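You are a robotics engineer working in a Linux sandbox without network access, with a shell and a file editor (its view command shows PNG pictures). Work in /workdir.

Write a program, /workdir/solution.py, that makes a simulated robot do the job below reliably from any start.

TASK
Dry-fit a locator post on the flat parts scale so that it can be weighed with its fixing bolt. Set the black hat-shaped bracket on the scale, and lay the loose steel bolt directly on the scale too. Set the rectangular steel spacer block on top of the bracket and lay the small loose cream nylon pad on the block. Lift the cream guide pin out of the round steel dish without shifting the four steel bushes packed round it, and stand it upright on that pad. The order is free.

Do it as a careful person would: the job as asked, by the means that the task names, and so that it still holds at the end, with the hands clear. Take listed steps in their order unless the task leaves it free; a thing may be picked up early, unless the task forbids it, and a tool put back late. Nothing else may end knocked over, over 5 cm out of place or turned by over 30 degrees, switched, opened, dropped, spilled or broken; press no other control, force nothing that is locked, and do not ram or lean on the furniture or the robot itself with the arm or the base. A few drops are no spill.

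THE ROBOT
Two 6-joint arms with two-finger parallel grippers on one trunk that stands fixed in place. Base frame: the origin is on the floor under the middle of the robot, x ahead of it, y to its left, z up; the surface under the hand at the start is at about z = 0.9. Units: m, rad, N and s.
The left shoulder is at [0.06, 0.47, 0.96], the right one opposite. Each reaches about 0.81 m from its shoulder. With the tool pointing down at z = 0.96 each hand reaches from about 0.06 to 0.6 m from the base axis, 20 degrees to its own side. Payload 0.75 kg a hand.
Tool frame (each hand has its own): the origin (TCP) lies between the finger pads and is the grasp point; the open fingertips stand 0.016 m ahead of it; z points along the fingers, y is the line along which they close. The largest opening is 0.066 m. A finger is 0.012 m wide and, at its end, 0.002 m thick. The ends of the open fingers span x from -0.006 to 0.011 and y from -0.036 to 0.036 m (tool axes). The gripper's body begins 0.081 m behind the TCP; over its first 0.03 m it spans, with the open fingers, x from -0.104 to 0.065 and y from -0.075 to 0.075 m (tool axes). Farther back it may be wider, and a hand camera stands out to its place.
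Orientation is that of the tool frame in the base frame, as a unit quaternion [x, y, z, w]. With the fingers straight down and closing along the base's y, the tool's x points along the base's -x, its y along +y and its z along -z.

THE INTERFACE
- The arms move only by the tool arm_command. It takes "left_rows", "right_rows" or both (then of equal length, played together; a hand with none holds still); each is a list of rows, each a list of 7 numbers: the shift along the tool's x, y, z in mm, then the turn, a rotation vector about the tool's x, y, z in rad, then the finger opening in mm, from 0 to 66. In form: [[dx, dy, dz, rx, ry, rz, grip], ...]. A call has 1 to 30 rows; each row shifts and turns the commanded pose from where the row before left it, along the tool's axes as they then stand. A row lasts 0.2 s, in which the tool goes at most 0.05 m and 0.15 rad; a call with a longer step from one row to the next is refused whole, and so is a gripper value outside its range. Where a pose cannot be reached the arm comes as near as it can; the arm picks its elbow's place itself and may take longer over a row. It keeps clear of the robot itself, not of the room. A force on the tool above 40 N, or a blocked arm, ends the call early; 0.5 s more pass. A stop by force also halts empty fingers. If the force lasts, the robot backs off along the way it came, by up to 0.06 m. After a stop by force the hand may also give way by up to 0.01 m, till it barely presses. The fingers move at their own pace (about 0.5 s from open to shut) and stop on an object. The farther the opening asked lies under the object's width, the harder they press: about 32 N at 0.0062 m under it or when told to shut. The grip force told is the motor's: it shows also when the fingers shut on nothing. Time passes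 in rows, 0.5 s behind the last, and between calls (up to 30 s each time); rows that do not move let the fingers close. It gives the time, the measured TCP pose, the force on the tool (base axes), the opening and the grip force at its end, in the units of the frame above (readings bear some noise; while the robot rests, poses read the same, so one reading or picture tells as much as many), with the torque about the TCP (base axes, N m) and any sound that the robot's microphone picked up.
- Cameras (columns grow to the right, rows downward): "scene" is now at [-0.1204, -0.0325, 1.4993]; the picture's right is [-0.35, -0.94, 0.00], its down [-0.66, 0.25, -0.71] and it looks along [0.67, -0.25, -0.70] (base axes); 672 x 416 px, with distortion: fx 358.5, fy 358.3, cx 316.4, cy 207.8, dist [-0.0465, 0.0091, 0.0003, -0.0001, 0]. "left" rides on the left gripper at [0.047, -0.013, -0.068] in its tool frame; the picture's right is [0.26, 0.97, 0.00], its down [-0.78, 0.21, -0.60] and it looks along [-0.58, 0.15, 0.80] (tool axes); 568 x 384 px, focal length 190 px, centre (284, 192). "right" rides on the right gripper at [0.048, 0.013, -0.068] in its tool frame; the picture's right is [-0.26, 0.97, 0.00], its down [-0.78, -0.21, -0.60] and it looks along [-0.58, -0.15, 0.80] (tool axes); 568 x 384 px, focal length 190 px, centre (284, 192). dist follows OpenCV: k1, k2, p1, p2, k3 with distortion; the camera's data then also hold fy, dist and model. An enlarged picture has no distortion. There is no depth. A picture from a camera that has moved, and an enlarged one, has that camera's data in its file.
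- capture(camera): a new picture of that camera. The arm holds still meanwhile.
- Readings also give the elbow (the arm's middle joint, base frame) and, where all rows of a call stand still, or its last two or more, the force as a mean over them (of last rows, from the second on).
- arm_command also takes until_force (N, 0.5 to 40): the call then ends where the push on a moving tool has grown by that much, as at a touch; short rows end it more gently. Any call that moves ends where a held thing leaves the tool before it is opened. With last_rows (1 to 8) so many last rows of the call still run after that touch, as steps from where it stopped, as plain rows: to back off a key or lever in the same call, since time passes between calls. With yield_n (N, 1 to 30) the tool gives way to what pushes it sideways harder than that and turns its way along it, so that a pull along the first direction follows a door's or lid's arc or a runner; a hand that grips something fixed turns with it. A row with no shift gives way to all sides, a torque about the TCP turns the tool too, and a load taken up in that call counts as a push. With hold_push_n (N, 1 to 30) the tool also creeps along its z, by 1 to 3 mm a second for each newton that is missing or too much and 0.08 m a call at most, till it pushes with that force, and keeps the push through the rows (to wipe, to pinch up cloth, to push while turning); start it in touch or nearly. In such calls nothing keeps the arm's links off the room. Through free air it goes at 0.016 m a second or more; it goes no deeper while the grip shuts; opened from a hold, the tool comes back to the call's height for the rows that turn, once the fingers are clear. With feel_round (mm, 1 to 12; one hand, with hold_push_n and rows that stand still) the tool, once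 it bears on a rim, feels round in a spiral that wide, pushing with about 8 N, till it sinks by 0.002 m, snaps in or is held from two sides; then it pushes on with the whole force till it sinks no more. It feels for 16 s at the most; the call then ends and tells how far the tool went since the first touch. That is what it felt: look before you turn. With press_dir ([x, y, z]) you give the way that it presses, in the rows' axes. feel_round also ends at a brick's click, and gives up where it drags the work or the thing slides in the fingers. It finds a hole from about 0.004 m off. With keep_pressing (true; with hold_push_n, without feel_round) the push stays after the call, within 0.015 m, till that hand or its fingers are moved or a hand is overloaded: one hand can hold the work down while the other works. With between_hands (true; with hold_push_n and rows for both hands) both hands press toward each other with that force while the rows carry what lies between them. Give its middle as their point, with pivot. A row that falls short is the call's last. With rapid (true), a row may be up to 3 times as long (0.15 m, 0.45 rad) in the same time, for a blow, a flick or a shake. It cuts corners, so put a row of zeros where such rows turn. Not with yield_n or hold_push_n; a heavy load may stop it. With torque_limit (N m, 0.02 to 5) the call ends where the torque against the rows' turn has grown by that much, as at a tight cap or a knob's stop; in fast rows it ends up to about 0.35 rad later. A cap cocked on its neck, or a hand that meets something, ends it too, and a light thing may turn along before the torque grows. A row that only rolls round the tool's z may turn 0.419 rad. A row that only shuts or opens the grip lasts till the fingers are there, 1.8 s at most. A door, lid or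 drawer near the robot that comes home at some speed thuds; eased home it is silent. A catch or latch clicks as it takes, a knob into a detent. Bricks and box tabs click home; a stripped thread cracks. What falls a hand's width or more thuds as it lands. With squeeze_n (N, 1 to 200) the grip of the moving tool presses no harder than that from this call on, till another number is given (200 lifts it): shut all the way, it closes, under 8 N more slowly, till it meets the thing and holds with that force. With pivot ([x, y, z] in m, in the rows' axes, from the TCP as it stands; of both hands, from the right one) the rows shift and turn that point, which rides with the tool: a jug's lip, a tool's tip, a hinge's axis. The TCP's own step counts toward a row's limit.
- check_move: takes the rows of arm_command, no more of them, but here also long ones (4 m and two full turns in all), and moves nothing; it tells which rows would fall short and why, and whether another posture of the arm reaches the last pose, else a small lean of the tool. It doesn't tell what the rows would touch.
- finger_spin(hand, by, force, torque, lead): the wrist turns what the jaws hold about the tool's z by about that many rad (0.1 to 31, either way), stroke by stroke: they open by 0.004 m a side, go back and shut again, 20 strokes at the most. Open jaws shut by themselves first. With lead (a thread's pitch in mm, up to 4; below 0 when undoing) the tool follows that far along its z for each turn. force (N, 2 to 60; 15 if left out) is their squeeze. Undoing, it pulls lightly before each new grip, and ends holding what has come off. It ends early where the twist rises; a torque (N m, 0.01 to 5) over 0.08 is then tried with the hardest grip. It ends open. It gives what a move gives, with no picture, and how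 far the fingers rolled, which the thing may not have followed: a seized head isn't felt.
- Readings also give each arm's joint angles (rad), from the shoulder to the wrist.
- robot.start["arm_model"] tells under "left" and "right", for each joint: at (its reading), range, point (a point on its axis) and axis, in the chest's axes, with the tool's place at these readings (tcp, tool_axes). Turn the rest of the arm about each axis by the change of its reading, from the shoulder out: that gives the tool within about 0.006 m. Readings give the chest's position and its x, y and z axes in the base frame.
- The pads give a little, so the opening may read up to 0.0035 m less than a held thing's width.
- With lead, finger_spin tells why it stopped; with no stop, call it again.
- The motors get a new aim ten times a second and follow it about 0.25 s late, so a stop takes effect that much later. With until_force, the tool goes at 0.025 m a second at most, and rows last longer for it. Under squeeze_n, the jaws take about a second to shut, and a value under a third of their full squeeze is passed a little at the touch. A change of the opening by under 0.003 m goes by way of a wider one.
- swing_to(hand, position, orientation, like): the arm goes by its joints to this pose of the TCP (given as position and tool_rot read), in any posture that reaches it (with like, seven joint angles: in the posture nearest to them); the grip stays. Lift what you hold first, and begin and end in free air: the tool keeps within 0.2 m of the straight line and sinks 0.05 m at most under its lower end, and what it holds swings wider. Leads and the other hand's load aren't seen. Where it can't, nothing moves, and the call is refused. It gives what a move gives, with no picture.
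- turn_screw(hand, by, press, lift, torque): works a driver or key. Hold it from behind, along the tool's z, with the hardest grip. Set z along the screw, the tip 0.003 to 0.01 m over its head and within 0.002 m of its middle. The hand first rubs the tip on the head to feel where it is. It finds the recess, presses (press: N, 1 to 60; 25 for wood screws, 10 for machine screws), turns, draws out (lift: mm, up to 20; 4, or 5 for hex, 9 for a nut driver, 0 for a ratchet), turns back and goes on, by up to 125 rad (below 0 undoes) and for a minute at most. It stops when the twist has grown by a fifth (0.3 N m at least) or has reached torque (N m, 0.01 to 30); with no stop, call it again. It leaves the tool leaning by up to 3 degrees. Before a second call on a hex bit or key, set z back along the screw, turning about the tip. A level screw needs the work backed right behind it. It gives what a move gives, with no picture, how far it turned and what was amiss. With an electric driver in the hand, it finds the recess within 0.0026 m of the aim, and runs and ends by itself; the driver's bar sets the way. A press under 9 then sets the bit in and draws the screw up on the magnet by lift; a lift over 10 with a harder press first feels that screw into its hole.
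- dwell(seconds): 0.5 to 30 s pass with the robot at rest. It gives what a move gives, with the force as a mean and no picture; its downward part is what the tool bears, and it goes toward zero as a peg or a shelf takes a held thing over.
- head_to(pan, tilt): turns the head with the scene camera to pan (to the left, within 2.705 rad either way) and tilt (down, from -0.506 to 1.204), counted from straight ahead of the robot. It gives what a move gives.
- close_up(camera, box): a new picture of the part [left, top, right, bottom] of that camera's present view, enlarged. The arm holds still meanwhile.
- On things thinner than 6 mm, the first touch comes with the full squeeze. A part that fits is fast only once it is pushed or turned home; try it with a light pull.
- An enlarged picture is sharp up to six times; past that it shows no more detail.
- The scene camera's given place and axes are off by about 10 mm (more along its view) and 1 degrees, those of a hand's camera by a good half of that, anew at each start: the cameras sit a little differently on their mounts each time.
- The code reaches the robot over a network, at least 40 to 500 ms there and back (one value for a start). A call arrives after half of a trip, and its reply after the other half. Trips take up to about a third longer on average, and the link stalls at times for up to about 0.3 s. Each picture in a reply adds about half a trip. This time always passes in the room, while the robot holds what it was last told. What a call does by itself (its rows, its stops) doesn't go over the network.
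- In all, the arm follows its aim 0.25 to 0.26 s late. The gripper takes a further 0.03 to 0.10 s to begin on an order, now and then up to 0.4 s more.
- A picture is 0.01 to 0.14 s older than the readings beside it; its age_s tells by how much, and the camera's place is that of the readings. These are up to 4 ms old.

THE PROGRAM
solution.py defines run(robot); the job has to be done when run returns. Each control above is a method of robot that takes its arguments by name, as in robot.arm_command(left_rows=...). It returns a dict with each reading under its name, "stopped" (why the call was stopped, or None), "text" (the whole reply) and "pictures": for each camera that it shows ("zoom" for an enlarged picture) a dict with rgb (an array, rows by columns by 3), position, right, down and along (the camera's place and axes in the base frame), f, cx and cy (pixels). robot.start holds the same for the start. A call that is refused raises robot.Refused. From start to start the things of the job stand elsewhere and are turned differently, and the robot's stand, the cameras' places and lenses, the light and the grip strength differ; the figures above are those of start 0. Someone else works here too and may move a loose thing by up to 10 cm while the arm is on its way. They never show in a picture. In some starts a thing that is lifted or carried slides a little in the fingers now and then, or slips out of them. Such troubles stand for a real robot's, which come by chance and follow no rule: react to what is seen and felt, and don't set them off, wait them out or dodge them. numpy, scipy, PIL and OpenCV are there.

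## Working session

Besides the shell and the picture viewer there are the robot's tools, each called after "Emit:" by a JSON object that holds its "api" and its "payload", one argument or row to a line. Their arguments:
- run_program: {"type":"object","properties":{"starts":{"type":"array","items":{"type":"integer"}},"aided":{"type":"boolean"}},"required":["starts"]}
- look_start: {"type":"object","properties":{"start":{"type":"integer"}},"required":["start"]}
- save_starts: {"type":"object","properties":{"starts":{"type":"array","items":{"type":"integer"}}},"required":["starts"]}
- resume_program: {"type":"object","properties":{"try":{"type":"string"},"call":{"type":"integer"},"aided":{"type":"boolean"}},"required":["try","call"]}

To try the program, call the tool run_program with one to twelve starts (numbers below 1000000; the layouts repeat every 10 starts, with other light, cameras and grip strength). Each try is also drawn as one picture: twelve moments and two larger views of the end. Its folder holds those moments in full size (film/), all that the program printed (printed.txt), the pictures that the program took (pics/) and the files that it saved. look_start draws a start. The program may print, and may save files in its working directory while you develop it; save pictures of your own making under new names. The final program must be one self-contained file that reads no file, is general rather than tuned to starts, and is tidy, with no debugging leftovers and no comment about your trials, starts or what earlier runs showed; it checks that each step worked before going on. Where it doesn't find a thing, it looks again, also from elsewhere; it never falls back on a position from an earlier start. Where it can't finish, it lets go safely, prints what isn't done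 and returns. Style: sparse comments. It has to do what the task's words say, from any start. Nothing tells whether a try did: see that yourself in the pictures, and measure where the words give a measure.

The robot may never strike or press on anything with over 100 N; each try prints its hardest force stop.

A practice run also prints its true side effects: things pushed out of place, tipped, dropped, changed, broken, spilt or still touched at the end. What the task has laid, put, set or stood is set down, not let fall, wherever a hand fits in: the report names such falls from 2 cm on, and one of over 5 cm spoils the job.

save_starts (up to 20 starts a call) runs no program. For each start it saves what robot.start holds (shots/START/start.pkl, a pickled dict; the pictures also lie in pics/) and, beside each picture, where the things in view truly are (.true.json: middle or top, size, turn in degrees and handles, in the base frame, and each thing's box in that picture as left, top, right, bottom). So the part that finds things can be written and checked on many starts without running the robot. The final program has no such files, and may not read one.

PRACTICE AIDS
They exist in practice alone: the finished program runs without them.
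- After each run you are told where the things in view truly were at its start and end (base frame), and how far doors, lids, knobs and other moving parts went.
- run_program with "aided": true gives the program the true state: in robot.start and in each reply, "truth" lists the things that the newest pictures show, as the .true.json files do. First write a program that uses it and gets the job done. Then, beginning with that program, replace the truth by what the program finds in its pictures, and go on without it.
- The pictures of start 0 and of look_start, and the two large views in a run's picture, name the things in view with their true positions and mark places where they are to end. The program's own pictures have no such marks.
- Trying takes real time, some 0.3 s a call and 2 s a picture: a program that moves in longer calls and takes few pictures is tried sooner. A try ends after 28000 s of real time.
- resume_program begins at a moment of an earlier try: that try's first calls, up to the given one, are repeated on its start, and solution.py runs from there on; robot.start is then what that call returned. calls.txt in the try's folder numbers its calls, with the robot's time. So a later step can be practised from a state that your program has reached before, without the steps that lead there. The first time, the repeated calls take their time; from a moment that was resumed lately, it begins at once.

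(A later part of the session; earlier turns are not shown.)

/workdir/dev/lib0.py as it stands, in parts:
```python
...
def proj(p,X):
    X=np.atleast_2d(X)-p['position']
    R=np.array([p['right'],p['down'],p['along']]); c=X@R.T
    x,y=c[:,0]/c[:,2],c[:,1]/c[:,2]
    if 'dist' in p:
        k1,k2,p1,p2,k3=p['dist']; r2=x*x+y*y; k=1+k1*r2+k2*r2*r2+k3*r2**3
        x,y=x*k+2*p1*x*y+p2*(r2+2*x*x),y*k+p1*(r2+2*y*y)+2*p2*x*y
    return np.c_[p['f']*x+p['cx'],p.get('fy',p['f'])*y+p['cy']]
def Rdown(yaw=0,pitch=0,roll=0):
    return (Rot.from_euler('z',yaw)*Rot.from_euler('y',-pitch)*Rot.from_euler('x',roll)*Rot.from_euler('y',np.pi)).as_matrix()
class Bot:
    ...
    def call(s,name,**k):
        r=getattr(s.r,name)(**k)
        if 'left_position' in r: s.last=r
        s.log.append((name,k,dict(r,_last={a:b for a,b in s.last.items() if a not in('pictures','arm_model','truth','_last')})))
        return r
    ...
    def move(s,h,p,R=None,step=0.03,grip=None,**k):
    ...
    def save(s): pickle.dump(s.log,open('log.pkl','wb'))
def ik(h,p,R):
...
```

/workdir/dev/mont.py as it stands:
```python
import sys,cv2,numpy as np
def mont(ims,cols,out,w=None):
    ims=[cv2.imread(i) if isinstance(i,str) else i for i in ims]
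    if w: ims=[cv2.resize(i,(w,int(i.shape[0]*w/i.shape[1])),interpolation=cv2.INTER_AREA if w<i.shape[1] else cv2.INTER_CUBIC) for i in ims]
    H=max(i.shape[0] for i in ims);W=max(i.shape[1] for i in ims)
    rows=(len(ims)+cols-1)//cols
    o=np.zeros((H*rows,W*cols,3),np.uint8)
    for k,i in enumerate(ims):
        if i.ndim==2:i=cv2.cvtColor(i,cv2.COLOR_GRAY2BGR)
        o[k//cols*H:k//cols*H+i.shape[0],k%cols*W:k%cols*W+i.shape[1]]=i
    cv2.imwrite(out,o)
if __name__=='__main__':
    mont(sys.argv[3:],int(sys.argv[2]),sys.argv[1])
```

View /workdir/view/a.png

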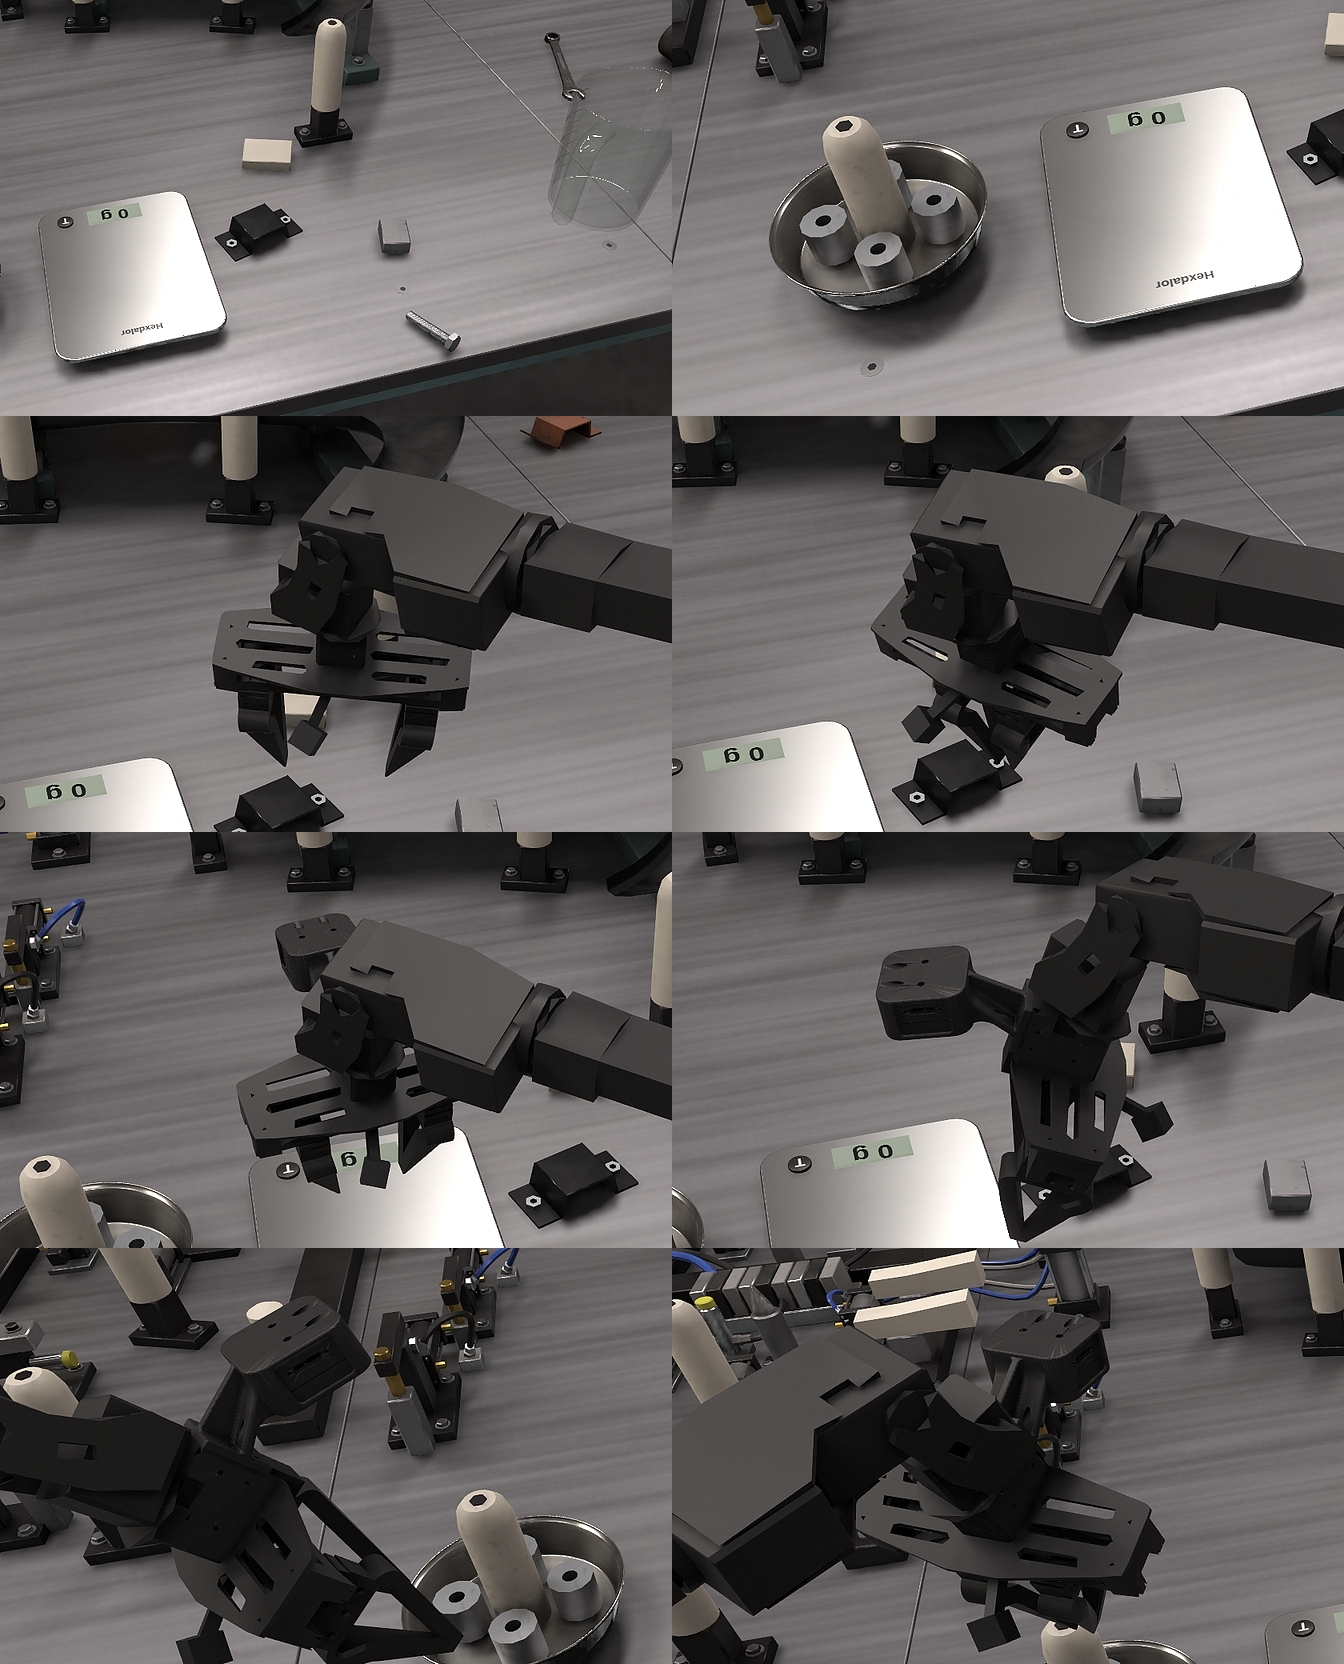

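```bash
cd /workdir; cat > dev/v0.py <<'EOF'
import numpy as np, cv2, pickle
from scipy.spatial import ConvexHull
from scipy.spatial.transform import Rotation
def unit(v):
    v=np.asarray(v,float); return v/(np.linalg.norm(v,axis=-1,keepdims=True)+1e-12)
def rot(v): return cv2.Rodrigues(np.asarray(v,float))[0]
def rotvec(R): return Rotation.from_matrix(R).as_rotvec()
def pose(p=(0,0,0),R=None):
    T=np.eye(4); T[:3,3]=p
    if R is not None: T[:3,:3]=R
    return T
def flat(x,y,z,yaw): return pose((x,y,z),rot((0,0,yaw)))
def inv(T): return pose(-T[:3,:3].T@T[:3,3],T[:3,:3].T)
def carry(T,P): return np.asarray(P,float)@T[:3,:3].T+T[:3,3]
def twist(v): return pose(v[:3],rot(v[3:]))
def untwist(T): return np.r_[T[:3,3],rotvec(T[:3,:3])]
def ring(r,n=32,c=(0,0),phase=0):
    a=phase+np.arange(n)*2*np.pi/n
    return np.c_[c[0]+r*np.cos(a),c[1]+r*np.sin(a)]
def rect(a,b,r=0,c=(0,0),n=6):
    pts=[]
    for k,(sx,sy) in enumerate(((1,1),(-1,1),(-1,-1),(1,-1))):
        for t in (np.linspace(0,np.pi/2,n) if r else [0]):
            pts.append((c[0]+sx*(a/2-r)+r*np.cos(t+k*np.pi/2),c[1]+sy*(b/2-r)+r*np.sin(t+k*np.pi/2)))
    return np.array(pts)
class Shape:
    def __init__(s,step):
        s.step=step; s.rows=[]; s.solids=[]; s.hull=[]; s.tags=[]
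    def edge(s,a,b,n1,n2,smooth=False,tag=''):
        n=max(1,round(np.linalg.norm(b-a)/s.step))
        for t in (np.arange(n)+.5)/n:
            s.rows.append(np.r_[a+t*(b-a),unit(b-a),n1,n2,smooth]); s.tags.append(tag)
    def solid(s,pts):
        eq=np.unique(ConvexHull(pts).equations.round(7),axis=0)
        c=np.mean(pts,0); s.solids.append((eq,c,np.linalg.norm(pts-c,axis=1).max())); s.hull.append(pts)
    def prism(s,poly,z0,z1,R=np.eye(3),solid=True,ends=(0,1),sides=True,tag=''):
        P=[np.c_[poly,np.full(len(poly),z)]@R.T for z in (z0,z1)]
        N=unit(np.cross(np.roll(P[0],-1,0)-P[0],R[:,2]))
        for i in range(len(poly)):
            for e in ends: s.edge(P[e][i-1],P[e][i],N[i-1],R[:,2]*(2*e-1),tag=tag+('bot','top')[e])
            if sides: s.edge(P[0][i],P[1][i],N[i-1],N[i],N[i-1]@N[i]>.8,tag=tag+'side')
        if solid: s.solid(np.vstack(P))
    def mark(s,poly,z,tag=''):
        P=np.c_[poly,np.full(len(poly),z)]
        for i in range(len(P)): s.edge(P[i-1],P[i],(0,0,1),(0,0,1),tag=tag)
    def done(s):
        a=np.array(s.rows); s.p,s.t,s.n1,s.n2,s.smooth=a[:,:3],a[:,3:6],a[:,6:9],a[:,9:12],a[:,12]>0
        s.tags=np.array(s.tags); return s
    def facing(s,eye):
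        d=unit(eye-s.p); a=(d*s.n1).sum(1); b=(d*s.n2).sum(1)
        return np.where(s.smooth,a*b<=0,np.maximum(a,b)>0.05)
    def hides(s,eye,P,margin=-0.0006):
        out=np.zeros(len(P),bool); d=eye-P; L=np.linalg.norm(d,axis=1); d=d/L[:,None]
        for eq,c,r in s.solids:
            t=np.clip(((c-P)*d).sum(1),0,L)
            k=np.flatnonzero((np.linalg.norm(P+t[:,None]*d-c,axis=1)<r+abs(margin))&~out)
            if not len(k): continue
            a=P[k]@eq[:,:3].T+eq[:,3]-margin; b=d[k]@eq[:,:3].T
            t=-a/np.where(abs(b)<1e-9,1e-9,b)
            lo=np.where(b<=-1e-9,t,0).max(1).clip(0); hi=np.minimum(np.where(b>-1e-9,t,9).min(1),L[k])
            out[k[lo<hi]]=True
        return out
class View:
    def __init__(s,pic):
        s.rgb=pic['rgb']; s.h,s.w=s.rgb.shape[:2]
        R=np.array([pic['right'],pic['down'],pic['along']]).T
        u,_,v=np.linalg.svd(R); s.told=pose(pic['position'],u@v)
        s.f=np.array([pic['f'],pic.get('fy',pic['f'])]); s.c=np.array([pic['cx'],pic['cy']])-OFF; s.dist=pic.get('dist')
        s.img=np.log(cv2.GaussianBlur(s.rgb.astype(np.float32),(0,0),0.7)+20)
    def pixels(s,C):
        q=C[...,:2]/np.maximum(C[...,2:],1e-3)
        if s.dist is not None:
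            r2=(q*q).sum(-1,keepdims=True).clip(0,3); q=q*(1+s.dist[0]*r2+s.dist[1]*r2*r2)
        return q*s.f+s.c
    def inside(s,u,m=3): return (u[...,0]>m)&(u[...,0]<s.w-1-m)&(u[...,1]>m)&(u[...,1]<s.h-1-m)
    def edges(s,u,n,reach):
        k=np.arange(-np.ceil(reach)-2,np.ceil(reach)+3); t=n[:,::-1]*[1,-1]; prof=0
        for o in (-1.5,0,1.5):
            g=((u+o*t)[:,None]+k[None,:,None]*n[:,None]).astype(np.float32)
            prof=prof+cv2.remap(s.img,g,None,cv2.INTER_LINEAR,borderMode=cv2.BORDER_REPLICATE)/3
        g=np.sqrt(((prof[:,2:]-prof[:,:-2])**2).mean(2))
        a,b,c=g[:,:-2],g[:,1:-1],g[:,2:]; k=k[2:-2]
        score=np.where((b>=a)&(b>c)&(b>0.03),b/(b+0.12),0)*np.exp(-0.5*(k/(0.6*reach))**2)
        j=score.argmax(1); i=np.arange(len(u)); a,b,c=a[i,j],b[i,j],c[i,j]
        return k[j]+0.5*(a-c)/np.minimum(a-2*b+c,-1e-6),np.where(score[i,j]>0,b/(b+0.06),0)
OFF=0.5
def visible(view,cam,shape,T,blockers):
    """blockers: (shape, pose, margin)"""
    M=inv(cam)@T; eye=inv(M)[:3,3]
    k=np.flatnonzero(shape.facing(eye)); C=carry(M,shape.p[k])
    k=k[(C[:,2]>0.01)&view.inside(view.pixels(C))]
    k=k[~shape.hides(eye,shape.p[k])]
    for sh,B,m in blockers:
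        if len(k): k=k[~sh.hides(carry(inv(B),cam[:3,3]),carry(inv(B)@T,shape.p[k]),m)]
    return k
def linearise(view,M,shape,k):
    C=carry(M,shape.p[k]); u=view.pixels(C)
    t=unit(view.pixels(C+1e-4*shape.t[k]@M[:3,:3].T)-u); n=t[:,::-1]*[1,-1]
    nf=n*view.f/C[:,2:]; g=np.c_[nf,-(nf*C[:,:2]).sum(1)/C[:,2]]@M[:3,:3]
    return u,n,np.c_[g,np.cross(shape.p[k],g)]
def fit(model,x0,sigma,reaches,blockers=None,verbose=False):
    """model(x) -> [(view, cam, [(shape,T),...])]"""
    x=np.array(x0,float); sigma=np.array(sigma,float); free=np.flatnonzero(sigma>0)
    rel=lambda x:[inv(cam)@T for v,cam,bs in model(x) for sh,T in bs]
    for it,reach in enumerate(reaches):
        M0=rel(x); D=np.zeros((len(M0),6,len(free)))
        for c,j in enumerate(free):
            y=x.copy(); y[j]+=1e-5
            for i,(A,B) in enumerate(zip(M0,rel(y))):
                E=inv(A)@B; D[i,:,c]=np.r_[E[:3,3],E[2,1],E[0,2],E[1,0]]/1e-5
        Js,rs,ws,info=[],[],[],[]; i=0
        for v,cam,bs in model(x):
            for sh,T in bs:
                k=visible(v,cam,sh,T,[(a,B,0.0005) for a,B in bs if B is not T]+(blockers(v,cam) if blockers else []))
                if len(k)>3:
                    u,n,J=linearise(v,M0[i],sh,k); r,w=v.edges(u,n,reach)
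                    Js.append(J@D[i]); rs.append(r); ws.append(w); info.append((v,sh,k,u,n,r,w))
                i+=1
        if not Js: return x,None,[]
        J,r,w=np.vstack(Js),np.concatenate(rs),np.concatenate(ws); dx=np.zeros(len(free))
        for c in (reach,reach*.6,reach*.4,reach*.3):
            c=max(c,1.0); W=w/(1+((r-J@dx)/c*1.5)**2)**2/(9*c*c)
            H=J.T@(J*W[:,None])+np.diag(sigma[free]**-2.)
            dx=np.linalg.solve(H,J.T@(W*r)-(x-x0)[free]/sigma[free]**2)
        x[free]+=dx
    return x,np.linalg.inv(H),info
def draw(info,view,scale=1):
    im=cv2.resize(view.rgb[:,:,::-1],None,fx=scale,fy=scale,interpolation=cv2.INTER_CUBIC).copy()
    for v,sh,k,u,n,r,w in info:
        if v is view:
            for q,a,b in zip(u,r,w):
                cv2.circle(im,tuple(np.round(((q+.5)*scale-.5)*16).astype(int)),10,(0,255,0) if abs(a)<1.2 and b>0 else (0,0,255),-1,cv2.LINE_8,4)
    return im
EOF
cat > dev/shapes0.py <<'EOF'
from v0 import *
XZ=np.array([[1,0,0],[0,0,-1],[0,1,0.]])
YZ=np.array([[0,0,1],[1,0,0],[0,1,0.]])
G=dict(bw=.044,bl=.045,bt=.002,btop=.0225,bfoot=.0255,bh=.022,nx=.035,nz=.006,nr=.0075,nh=.0035,
 sr=.02,sh=.018,dx=.086,dl=.026,dw=.074,dy=-.012,tx=.086,ty=.055,tr=.01,
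 pr=.018,ph=.092,ptop=.0105,phex=.0058,
 ur=.016,uh=.0052,rim=.075,rimz=.042,
 hr=.0098,hl=.0075,shr=.005,ba=.029)
def build(G):
    g=type('g',(),G); S={}
    for n,(a,b,c) in dict(pad=(.046,.06,.014),block=(.04,.03,.016)).items():
        s=Shape(.002); s.prism(rect(a,b),-c/2,c/2); S[n]=s.done()
    s=Shape(.002); z=-.011
    half=[(g.bl,z),(g.bl,z+g.bt),(g.bfoot,z+g.bt),(g.btop,z+g.bh)]
    prof=np.array(half+[(-x,y) for x,y in half[::-1]]+[(-g.bfoot+g.bt,z),(-g.btop+g.bt,z+g.bh-g.bt),(g.btop-g.bt,z+g.bh-g.bt),(g.bfoot-g.bt,z)])
    s.prism(prof,-g.bw/2,g.bw/2,XZ,solid=False)
    for idx in((0,1,2,11),(2,3,10,11),(3,4,9,10),(4,5,8,9),(5,6,7,8)):
        s.solid(np.array([(x,y,h) for x,h in prof[list(idx)] for y in(-g.bw/2,g.bw/2)]))
    for x in(-g.nx,g.nx):
        s.prism(ring(g.nr,6,(x,0)),z+g.bt,z+g.nz,ends=(1,),sides=False,tag='nut'); s.mark(ring(g.nh,6,(x,0)),z+g.nz,'nuthole')
    S['bracket']=s.done()
    s=Shape(.003); s.prism(rect(.22,.17,g.sr),.004,g.sh,ends=(1,),sides=False)
    s.mark(rect(g.dl,g.dw,c=(g.dx,g.dy)),g.sh,'disp'); s.mark(ring(g.tr,16,(g.tx,g.ty)),g.sh+.002,'tare'); S['scale']=s.done()
    s=Shape(.002); s.prism(ring(g.pr),-.055,g.ph-.055,ends=(0,)); s.mark(ring(g.ptop,24),.055,'cap'); s.mark(ring(g.phex,12),.055,'hex')
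    s.solid(np.vstack([np.c_[ring(r,16),np.full(16,h)] for r,h in((g.pr,g.ph-.055),(g.ptop,.055))])); S['pin']=s.done()
    s=Shape(.002)
    for c in((.038,0),(-.038,0),(0,.038),(0,-.038)):
        s.prism(ring(g.ur,12,c),.014,.044,ends=(1,),sides=False,tag='bush'); s.mark(ring(g.uh,12,c),.044,'hole')
    s.mark(ring(g.rim,96),g.rimz,'rim'); S['dish']=s.done()
    s=Shape(.002); s.prism(ring(g.hr,6),g.ba-g.hl,g.ba,YZ,tag='head'); s.prism(ring(g.shr,24),-g.ba,g.ba-g.hl,YZ,ends=(0,),tag='shank'); S['bolt']=s.done()
    return S
NAMES={'black hat bracket':'bracket','bolt':'bolt','low steel spacer block':'block','spare nylon rest pad':'pad','nylon guide pin':'pin','parts scale':'scale'}
def truths(tr):
    T={}
    for t in tr:
        n=NAMES.get(t['name'])
        if n:
            x,y,z=t['centre']; a=np.radians(t['yaw'])
            if n=='scale': z=.9; a-=np.pi/2
            if n=='bolt': z=.9085
            T[n]=flat(x,y,z,a)
    if 'pin' in T: T['dish']=flat(T['pin'][0,3],T['pin'][1,3],.9,0)
    return T
EOF
cat > dev/t1.py <<'EOF'
from shapes0 import *
from mont import mont
import sys
S=build(G)
L=pickle.load(open('/workdir/runs/004_start8/log.pkl','rb'))
T=truths(L[0][2]['truth'])
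V=[View(r['pictures']['zoom']) for n,k,r in L if n=='close_up'][:8]
def model(x,V): return [(v,v.told@twist(x[:6]),[(S[n],T[n]) for n in T]) for v in V]
sig=[.01]*3+[.02]*3
x,C,info=fit(lambda x:model(x,V[:2]),np.zeros(6),sig,[25,20,15,12,8,6,4,3,2])
print(x)
x,C,info=fit(lambda y:model(y,V),x,sig,[6,4,3,2])
print(x,np.sqrt(np.diag(C)))
ims=[draw(info,v,2) for v in V]
mont([i[200:-200,400:-400] for i in ims[2:6]]+[ims[6][100:-100,400:-400],ims[7][100:-100,400:-400]],2,'/workdir/view/a.png')
cv2.imwrite('/workdir/view/b.png',ims[7])
EOF
cd dev; python3 t1.py
```

```text
[ 3.79080609e-04 -5.34442205e-05 -1.05311581e-02  1.40923113e-02
 -1.02016602e-02  1.75348236e-02]
[-0.00130392  0.00463788 -0.01035955  0.01902621 -0.00843365  0.01984973] [0.00104564 0.00097658 0.00026195 0.00110939 0.00117292 0.00045494]
```

View /workdir/view/a.png

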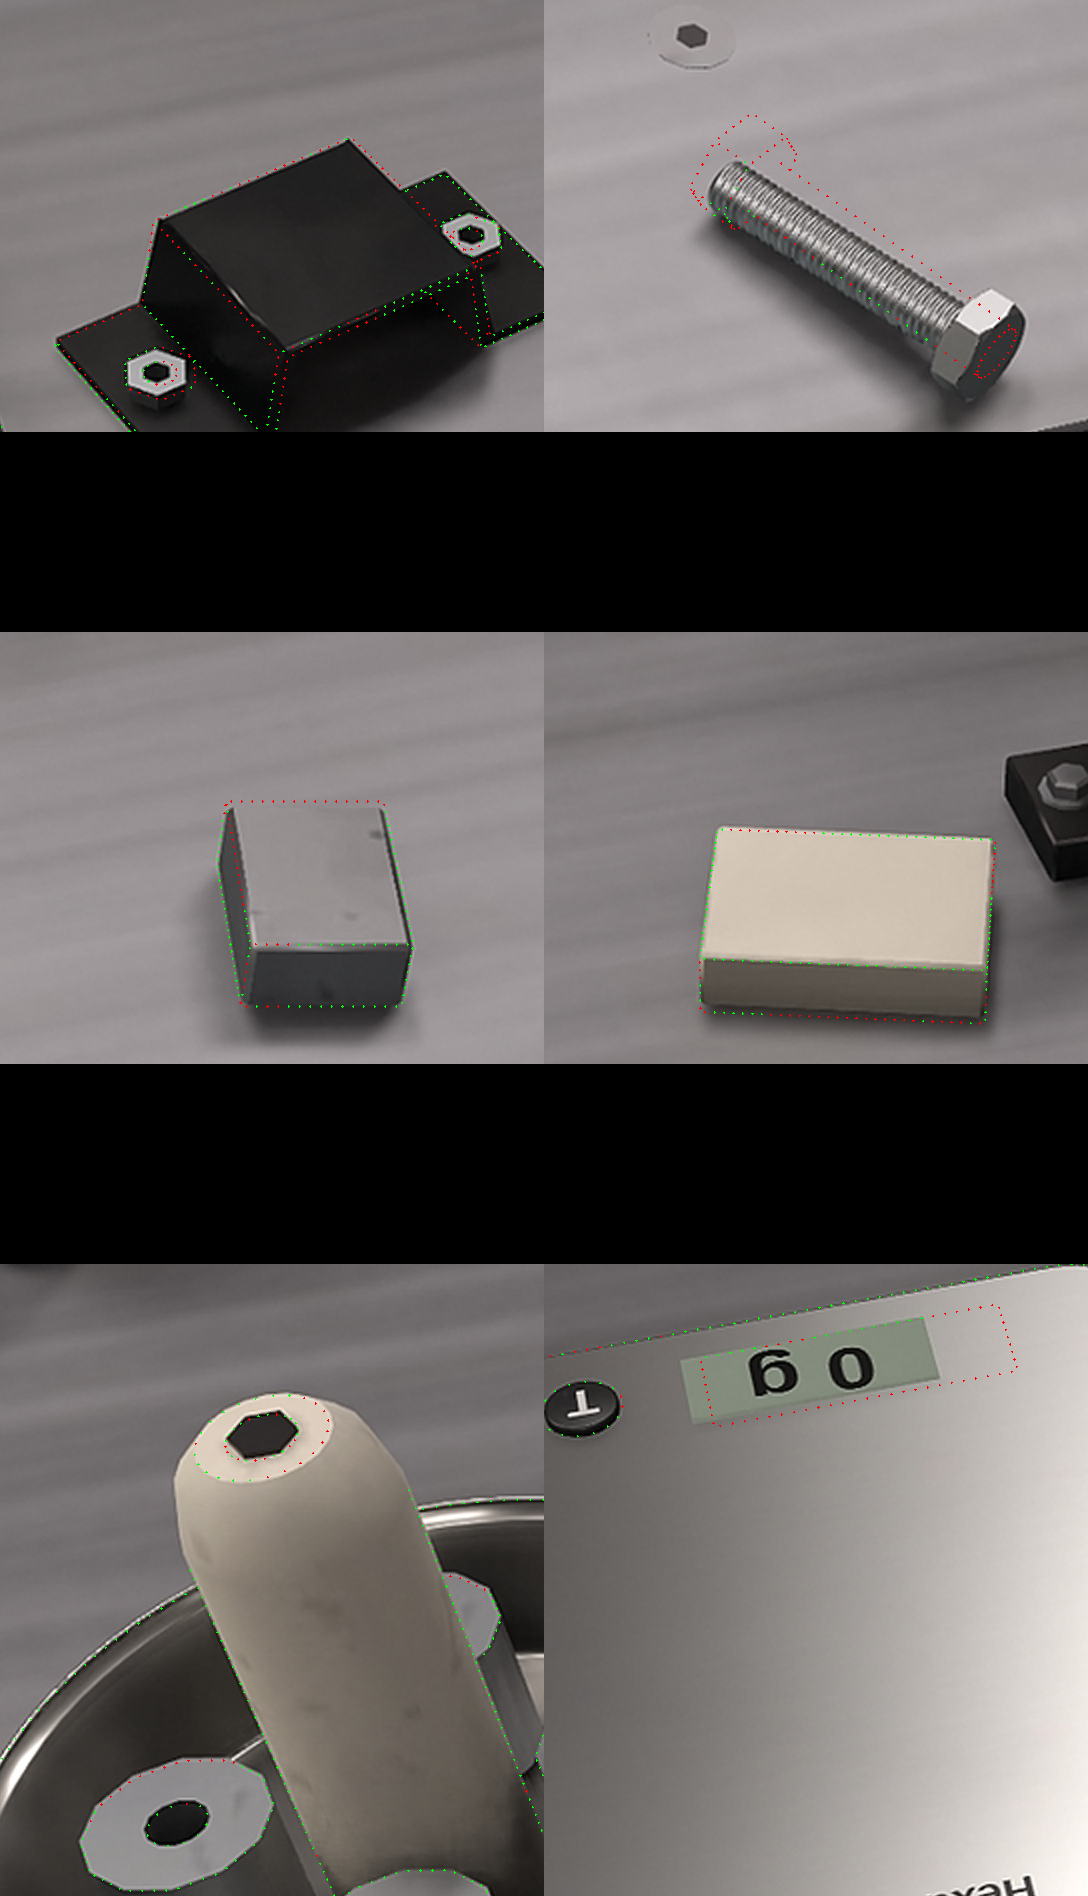

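```bash
cd /workdir/dev; cat > t2.py <<'EOF'
from shapes0 import *
from mont import mont
L=pickle.load(open('/workdir/runs/004_start8/log.pkl','rb'))
ims=[]
for n,k,r in L:
    if n=='capture' and k['camera']=='right':
        v=View(r['pictures']['right']); la=r['_last']
        Tt=pose(la['right_position'],Rotation.from_quat(la['right_tool_rot']).as_matrix())
        M=inv(Tt)@v.told
        print(la['right_opening'],M[:3,3].round(4),M[:3,:3].T.round(3).tolist())
        im=(255*(v.rgb[:,:,::-1]/255.)**.5).astype(np.uint8).copy()
        o=la['right_opening']/2
        for p in [(0,0,0)]+[(x,s*o,z) for x in(-.006,.006) for s in(-1,1) for z in(0,.016)]:
            u=v.pixels(carry(inv(M),p)); cv2.circle(im,tuple(np.round(u).astype(int)),2,(0,0,255) if p[2] else (0,255,0),-1)
        ims.append(im)
        if len(ims)==7:break
mont(ims[1:7],2,'/workdir/view/a.png')
EOF
python3 t2.py
```

```text
0.0659 [ 0.0472  0.0137 -0.0678] [[-0.257, 0.966, -0.007], [-0.773, -0.21, -0.599], [-0.58, -0.149, 0.801]]
0.0659 [ 0.047   0.0129 -0.0675] [[-0.254, 0.967, -0.001], [-0.776, -0.205, -0.596], [-0.577, -0.151, 0.803]]
0.0449 [ 0.0473  0.0129 -0.0683] [[-0.257, 0.966, -0.0], [-0.776, -0.207, -0.596], [-0.576, -0.153, 0.803]]
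0.03 [ 0.049   0.0128 -0.0674] [[-0.254, 0.967, -0.001], [-0.776, -0.204, -0.597], [-0.578, -0.151, 0.802]]
0.0101 [ 0.0475  0.0128 -0.068 ] [[-0.256, 0.967, 0.001], [-0.776, -0.205, -0.597], [-0.577, -0.154, 0.802]]
0.0 [ 0.0474  0.0127 -0.0679] [[-0.251, 0.968, -0.001], [-0.776, -0.202, -0.597], [-0.578, -0.149, 0.802]]
0.0659 [ 0.0471  0.0129 -0.0678] [[-0.254, 0.967, 0.001], [-0.778, -0.203, -0.594], [-0.574, -0.152, 0.804]]
```

View /workdir/view/a.png

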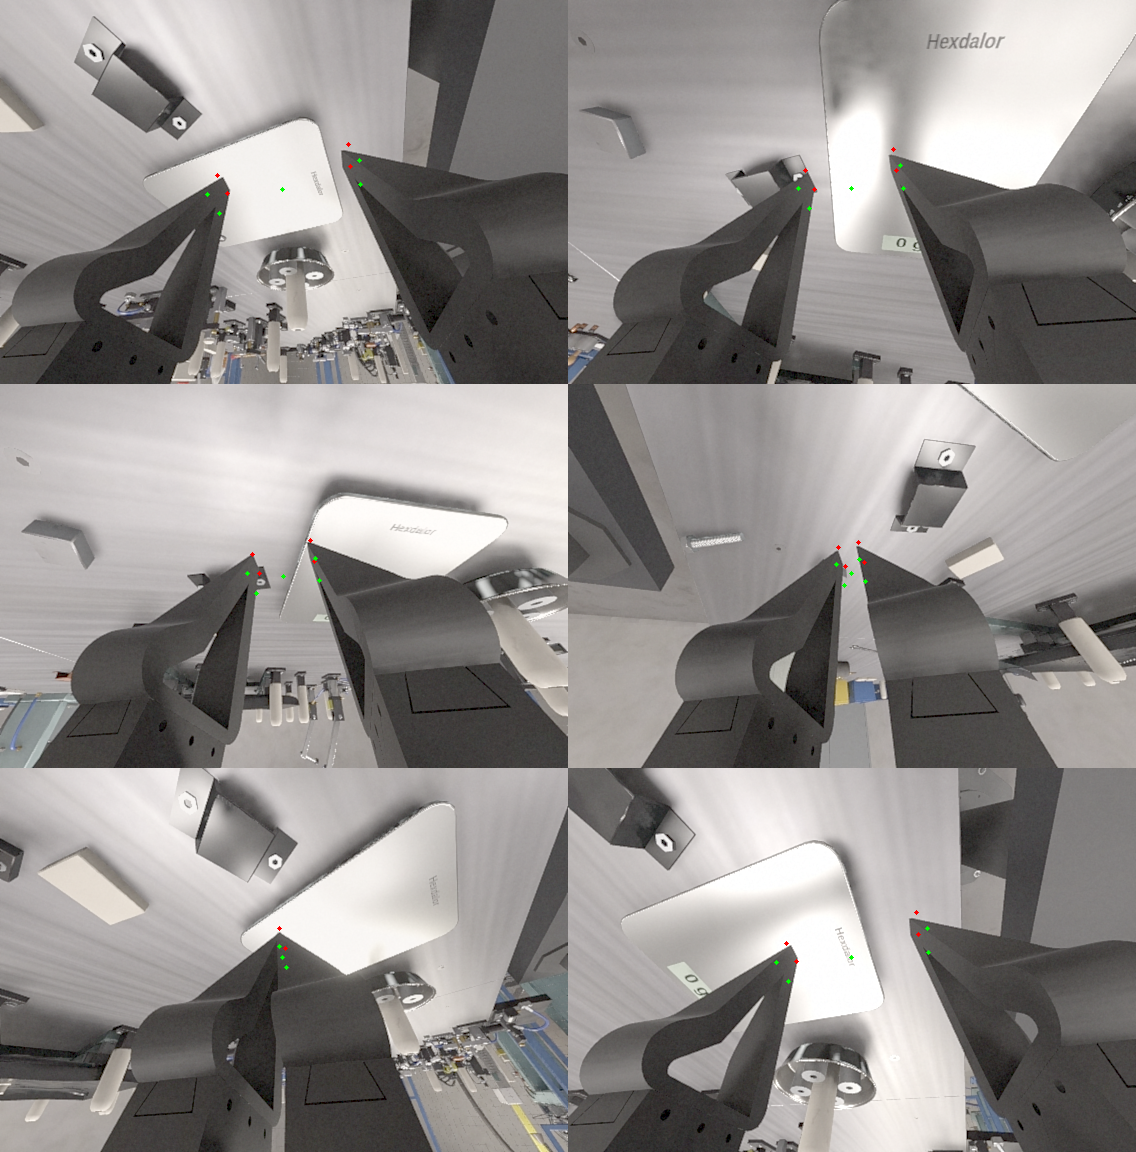

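```bash
cd /workdir; cat > dev/e3.py <<'EOF'
def run(robot):
    b=Bot(robot)
    b.move('left',[0.22,0.55,1.2],Rdown(0))
    b.call('head_to',pan=-0.25,tilt=0.78)
    r=b.call('capture',camera='scene'); cam=r['pictures']['scene']
    def zoom(c,w,camname='scene',cam=cam):
        H,W=cam['rgb'].shape[:2]
        cx,cy=proj(cam,c)[0]; hh=w*H/W
        cx=np.clip(cx,w,W-w); cy=np.clip(cy,hh,H-hh)
        return b.call('close_up',camera=camname,box=[int(cx-w),int(cy-hh),int(cx+w),int(cy+hh)])
    b.move('right',[0.36,-0.3,1.03],Rdown(0,-0.3))
    for g in (66,50,33,16,0):
        b.move('right',b.cmd['right'][0],grip=g); b.move('right',b.cmd['right'][0],grip=g)
        b.call('capture',camera='right')
        if g in(66,16): b.call('close_up',camera='right',box=[184,110,384,245])
    b.move('right',[0.3,-0.3,1.15],Rdown(0),grip=66)
    p=np.array([0.3,-0.05,1.15])
    v=p-cam['position']; v/=np.linalg.norm(v)
    z=np.array([0,1.,0]); z-=v*(z@v); z/=np.linalg.norm(z)
    for y in(np.cross(z,v),v):
        if y is not v and y[0]>0: y=-y
        if y is v: y=-v
        R=np.c_[np.cross(y,z),y,z]
        print(R,ik('right',p,R))
        b.move('right',p,R)
        zoom(p-0.08*z,110)
    b.save()
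EOF
cat dev/lib0.py dev/e3.py > solution.py
```

```text
(no output)
```

Emit:
{"api": "run_program", "payload": {
  "starts": [8]
}}

```text
start 8: the program ran to its end; ended at 31 s after 26 calls; force stops 0; side effects: none; picture: runs/005_start8/film.png
truly, at the start (base frame, m): black hat bracket middle [0.5, -0.203, 0.911], turned 107.0 degrees; parts scale pan top [0.455, -0.05, 0.918], turned 90.0 degrees; bolt middle [0.317, -0.327, 0.909], turned 26.0 degrees; low steel spacer block middle [0.45, -0.344, 0.908], turned -16.0 degrees; spare nylon rest pad middle [0.631, -0.252, 0.907], turned -20.0 degrees; nylon guide pin middle [0.483, 0.15, 0.969], turned 90.0 degrees; steel spacer bush middle [0.483, 0.188, 0.929], turned 90.0 degrees; steel spacer bush middle [0.483, 0.112, 0.929], turned 90.0 degrees; steel spacer bush middle [0.445, 0.15, 0.929], turned 90.0 degrees; steel spacer bush middle [0.521, 0.15, 0.929], turned 90.0 degrees; parts scale middle [0.473, -0.05, 0.909], turned 90.0 degrees; parts scale tare button middle [0.559, 0.005, 0.919], slid to -0.0 (shut 0.0, open 0.002); steel parts dish middle [0.483, 0.15, 0.921], turned 90.0 degrees; measuring jug middle [0.44, -0.58, 0.972], turned 120.0 degrees
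truly, at the end (base frame, m): black hat bracket middle [0.5, -0.203, 0.911], turned 107.0 degrees; parts scale pan top [0.455, -0.05, 0.918], turned 90.0 degrees; bolt middle [0.317, -0.327, 0.909], turned 26.0 degrees; low steel spacer block middle [0.45, -0.344, 0.908], turned -16.0 degrees; nylon guide pin middle [0.483, 0.15, 0.969], turned 90.0 degrees; steel spacer bush middle [0.483, 0.188, 0.929], turned 90.0 degrees; steel spacer bush middle [0.483, 0.112, 0.929], turned 90.0 degrees; steel spacer bush middle [0.445, 0.15, 0.929], turned 90.0 degrees; steel spacer bush middle [0.521, 0.15, 0.929], turned 90.0 degrees; parts scale middle [0.473, -0.05, 0.909], turned 90.0 degrees; parts scale tare button middle [0.559, 0.005, 0.919], slid to -0.0 (shut 0.0, open 0.002); steel parts dish middle [0.483, 0.15, 0.921], turned 90.0 degrees
truly, parts that move: parts scale tare button slides from 0 (shut) to 2 (open) mm: -0 at the start, -0 to -0 on the way, -0 at the end
[[ 0.76620175 -0.64144901  0.03844523]
 [-0.05011334  0.          0.99874354]
 [-0.64064306 -0.76716567 -0.03214515]] (array([ 0.75875695, -0.06530405,  2.00053841,  1.88209002,  0.82358438,
       -2.91939127]), np.float64(0.3755840450344675))
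[[-0.64144901 -0.76620175  0.03844523]
 [ 0.          0.05011334  0.99874354]
 [-0.76716567  0.64064306 -0.03214515]] (array([ 0.75875695, -0.06530405,  2.00053841,  1.88209002,  0.82358438,
       -1.34859494]), np.float64(0.3755840450344675))
```

```bash
cd /workdir/runs/005_start8/pics; ls *.png | tr '\n' ' '; python3 - <<'EOF'
import sys,glob,cv2,numpy as np
sys.path.insert(0,'/workdir/dev')
from mont import mont
g=lambda f:(255*(cv2.imread(f)/255.)**.55).astype(np.uint8)
z=sorted(glob.glob('*zoom.png')); r=sorted(glob.glob('*right.png'))[1:]
mont([g(f) for f in z+[r[0],r[2]]],2,'/workdir/view/a.png')
EOF
```

```text
000_left.png 000_right.png 000_scene.png 003_scene.png 007_right.png 008_zoom.png 012_right.png 015_right.png 019_right.png 020_zoom.png 024_right.png 028_zoom.png 030_zoom.png 
```

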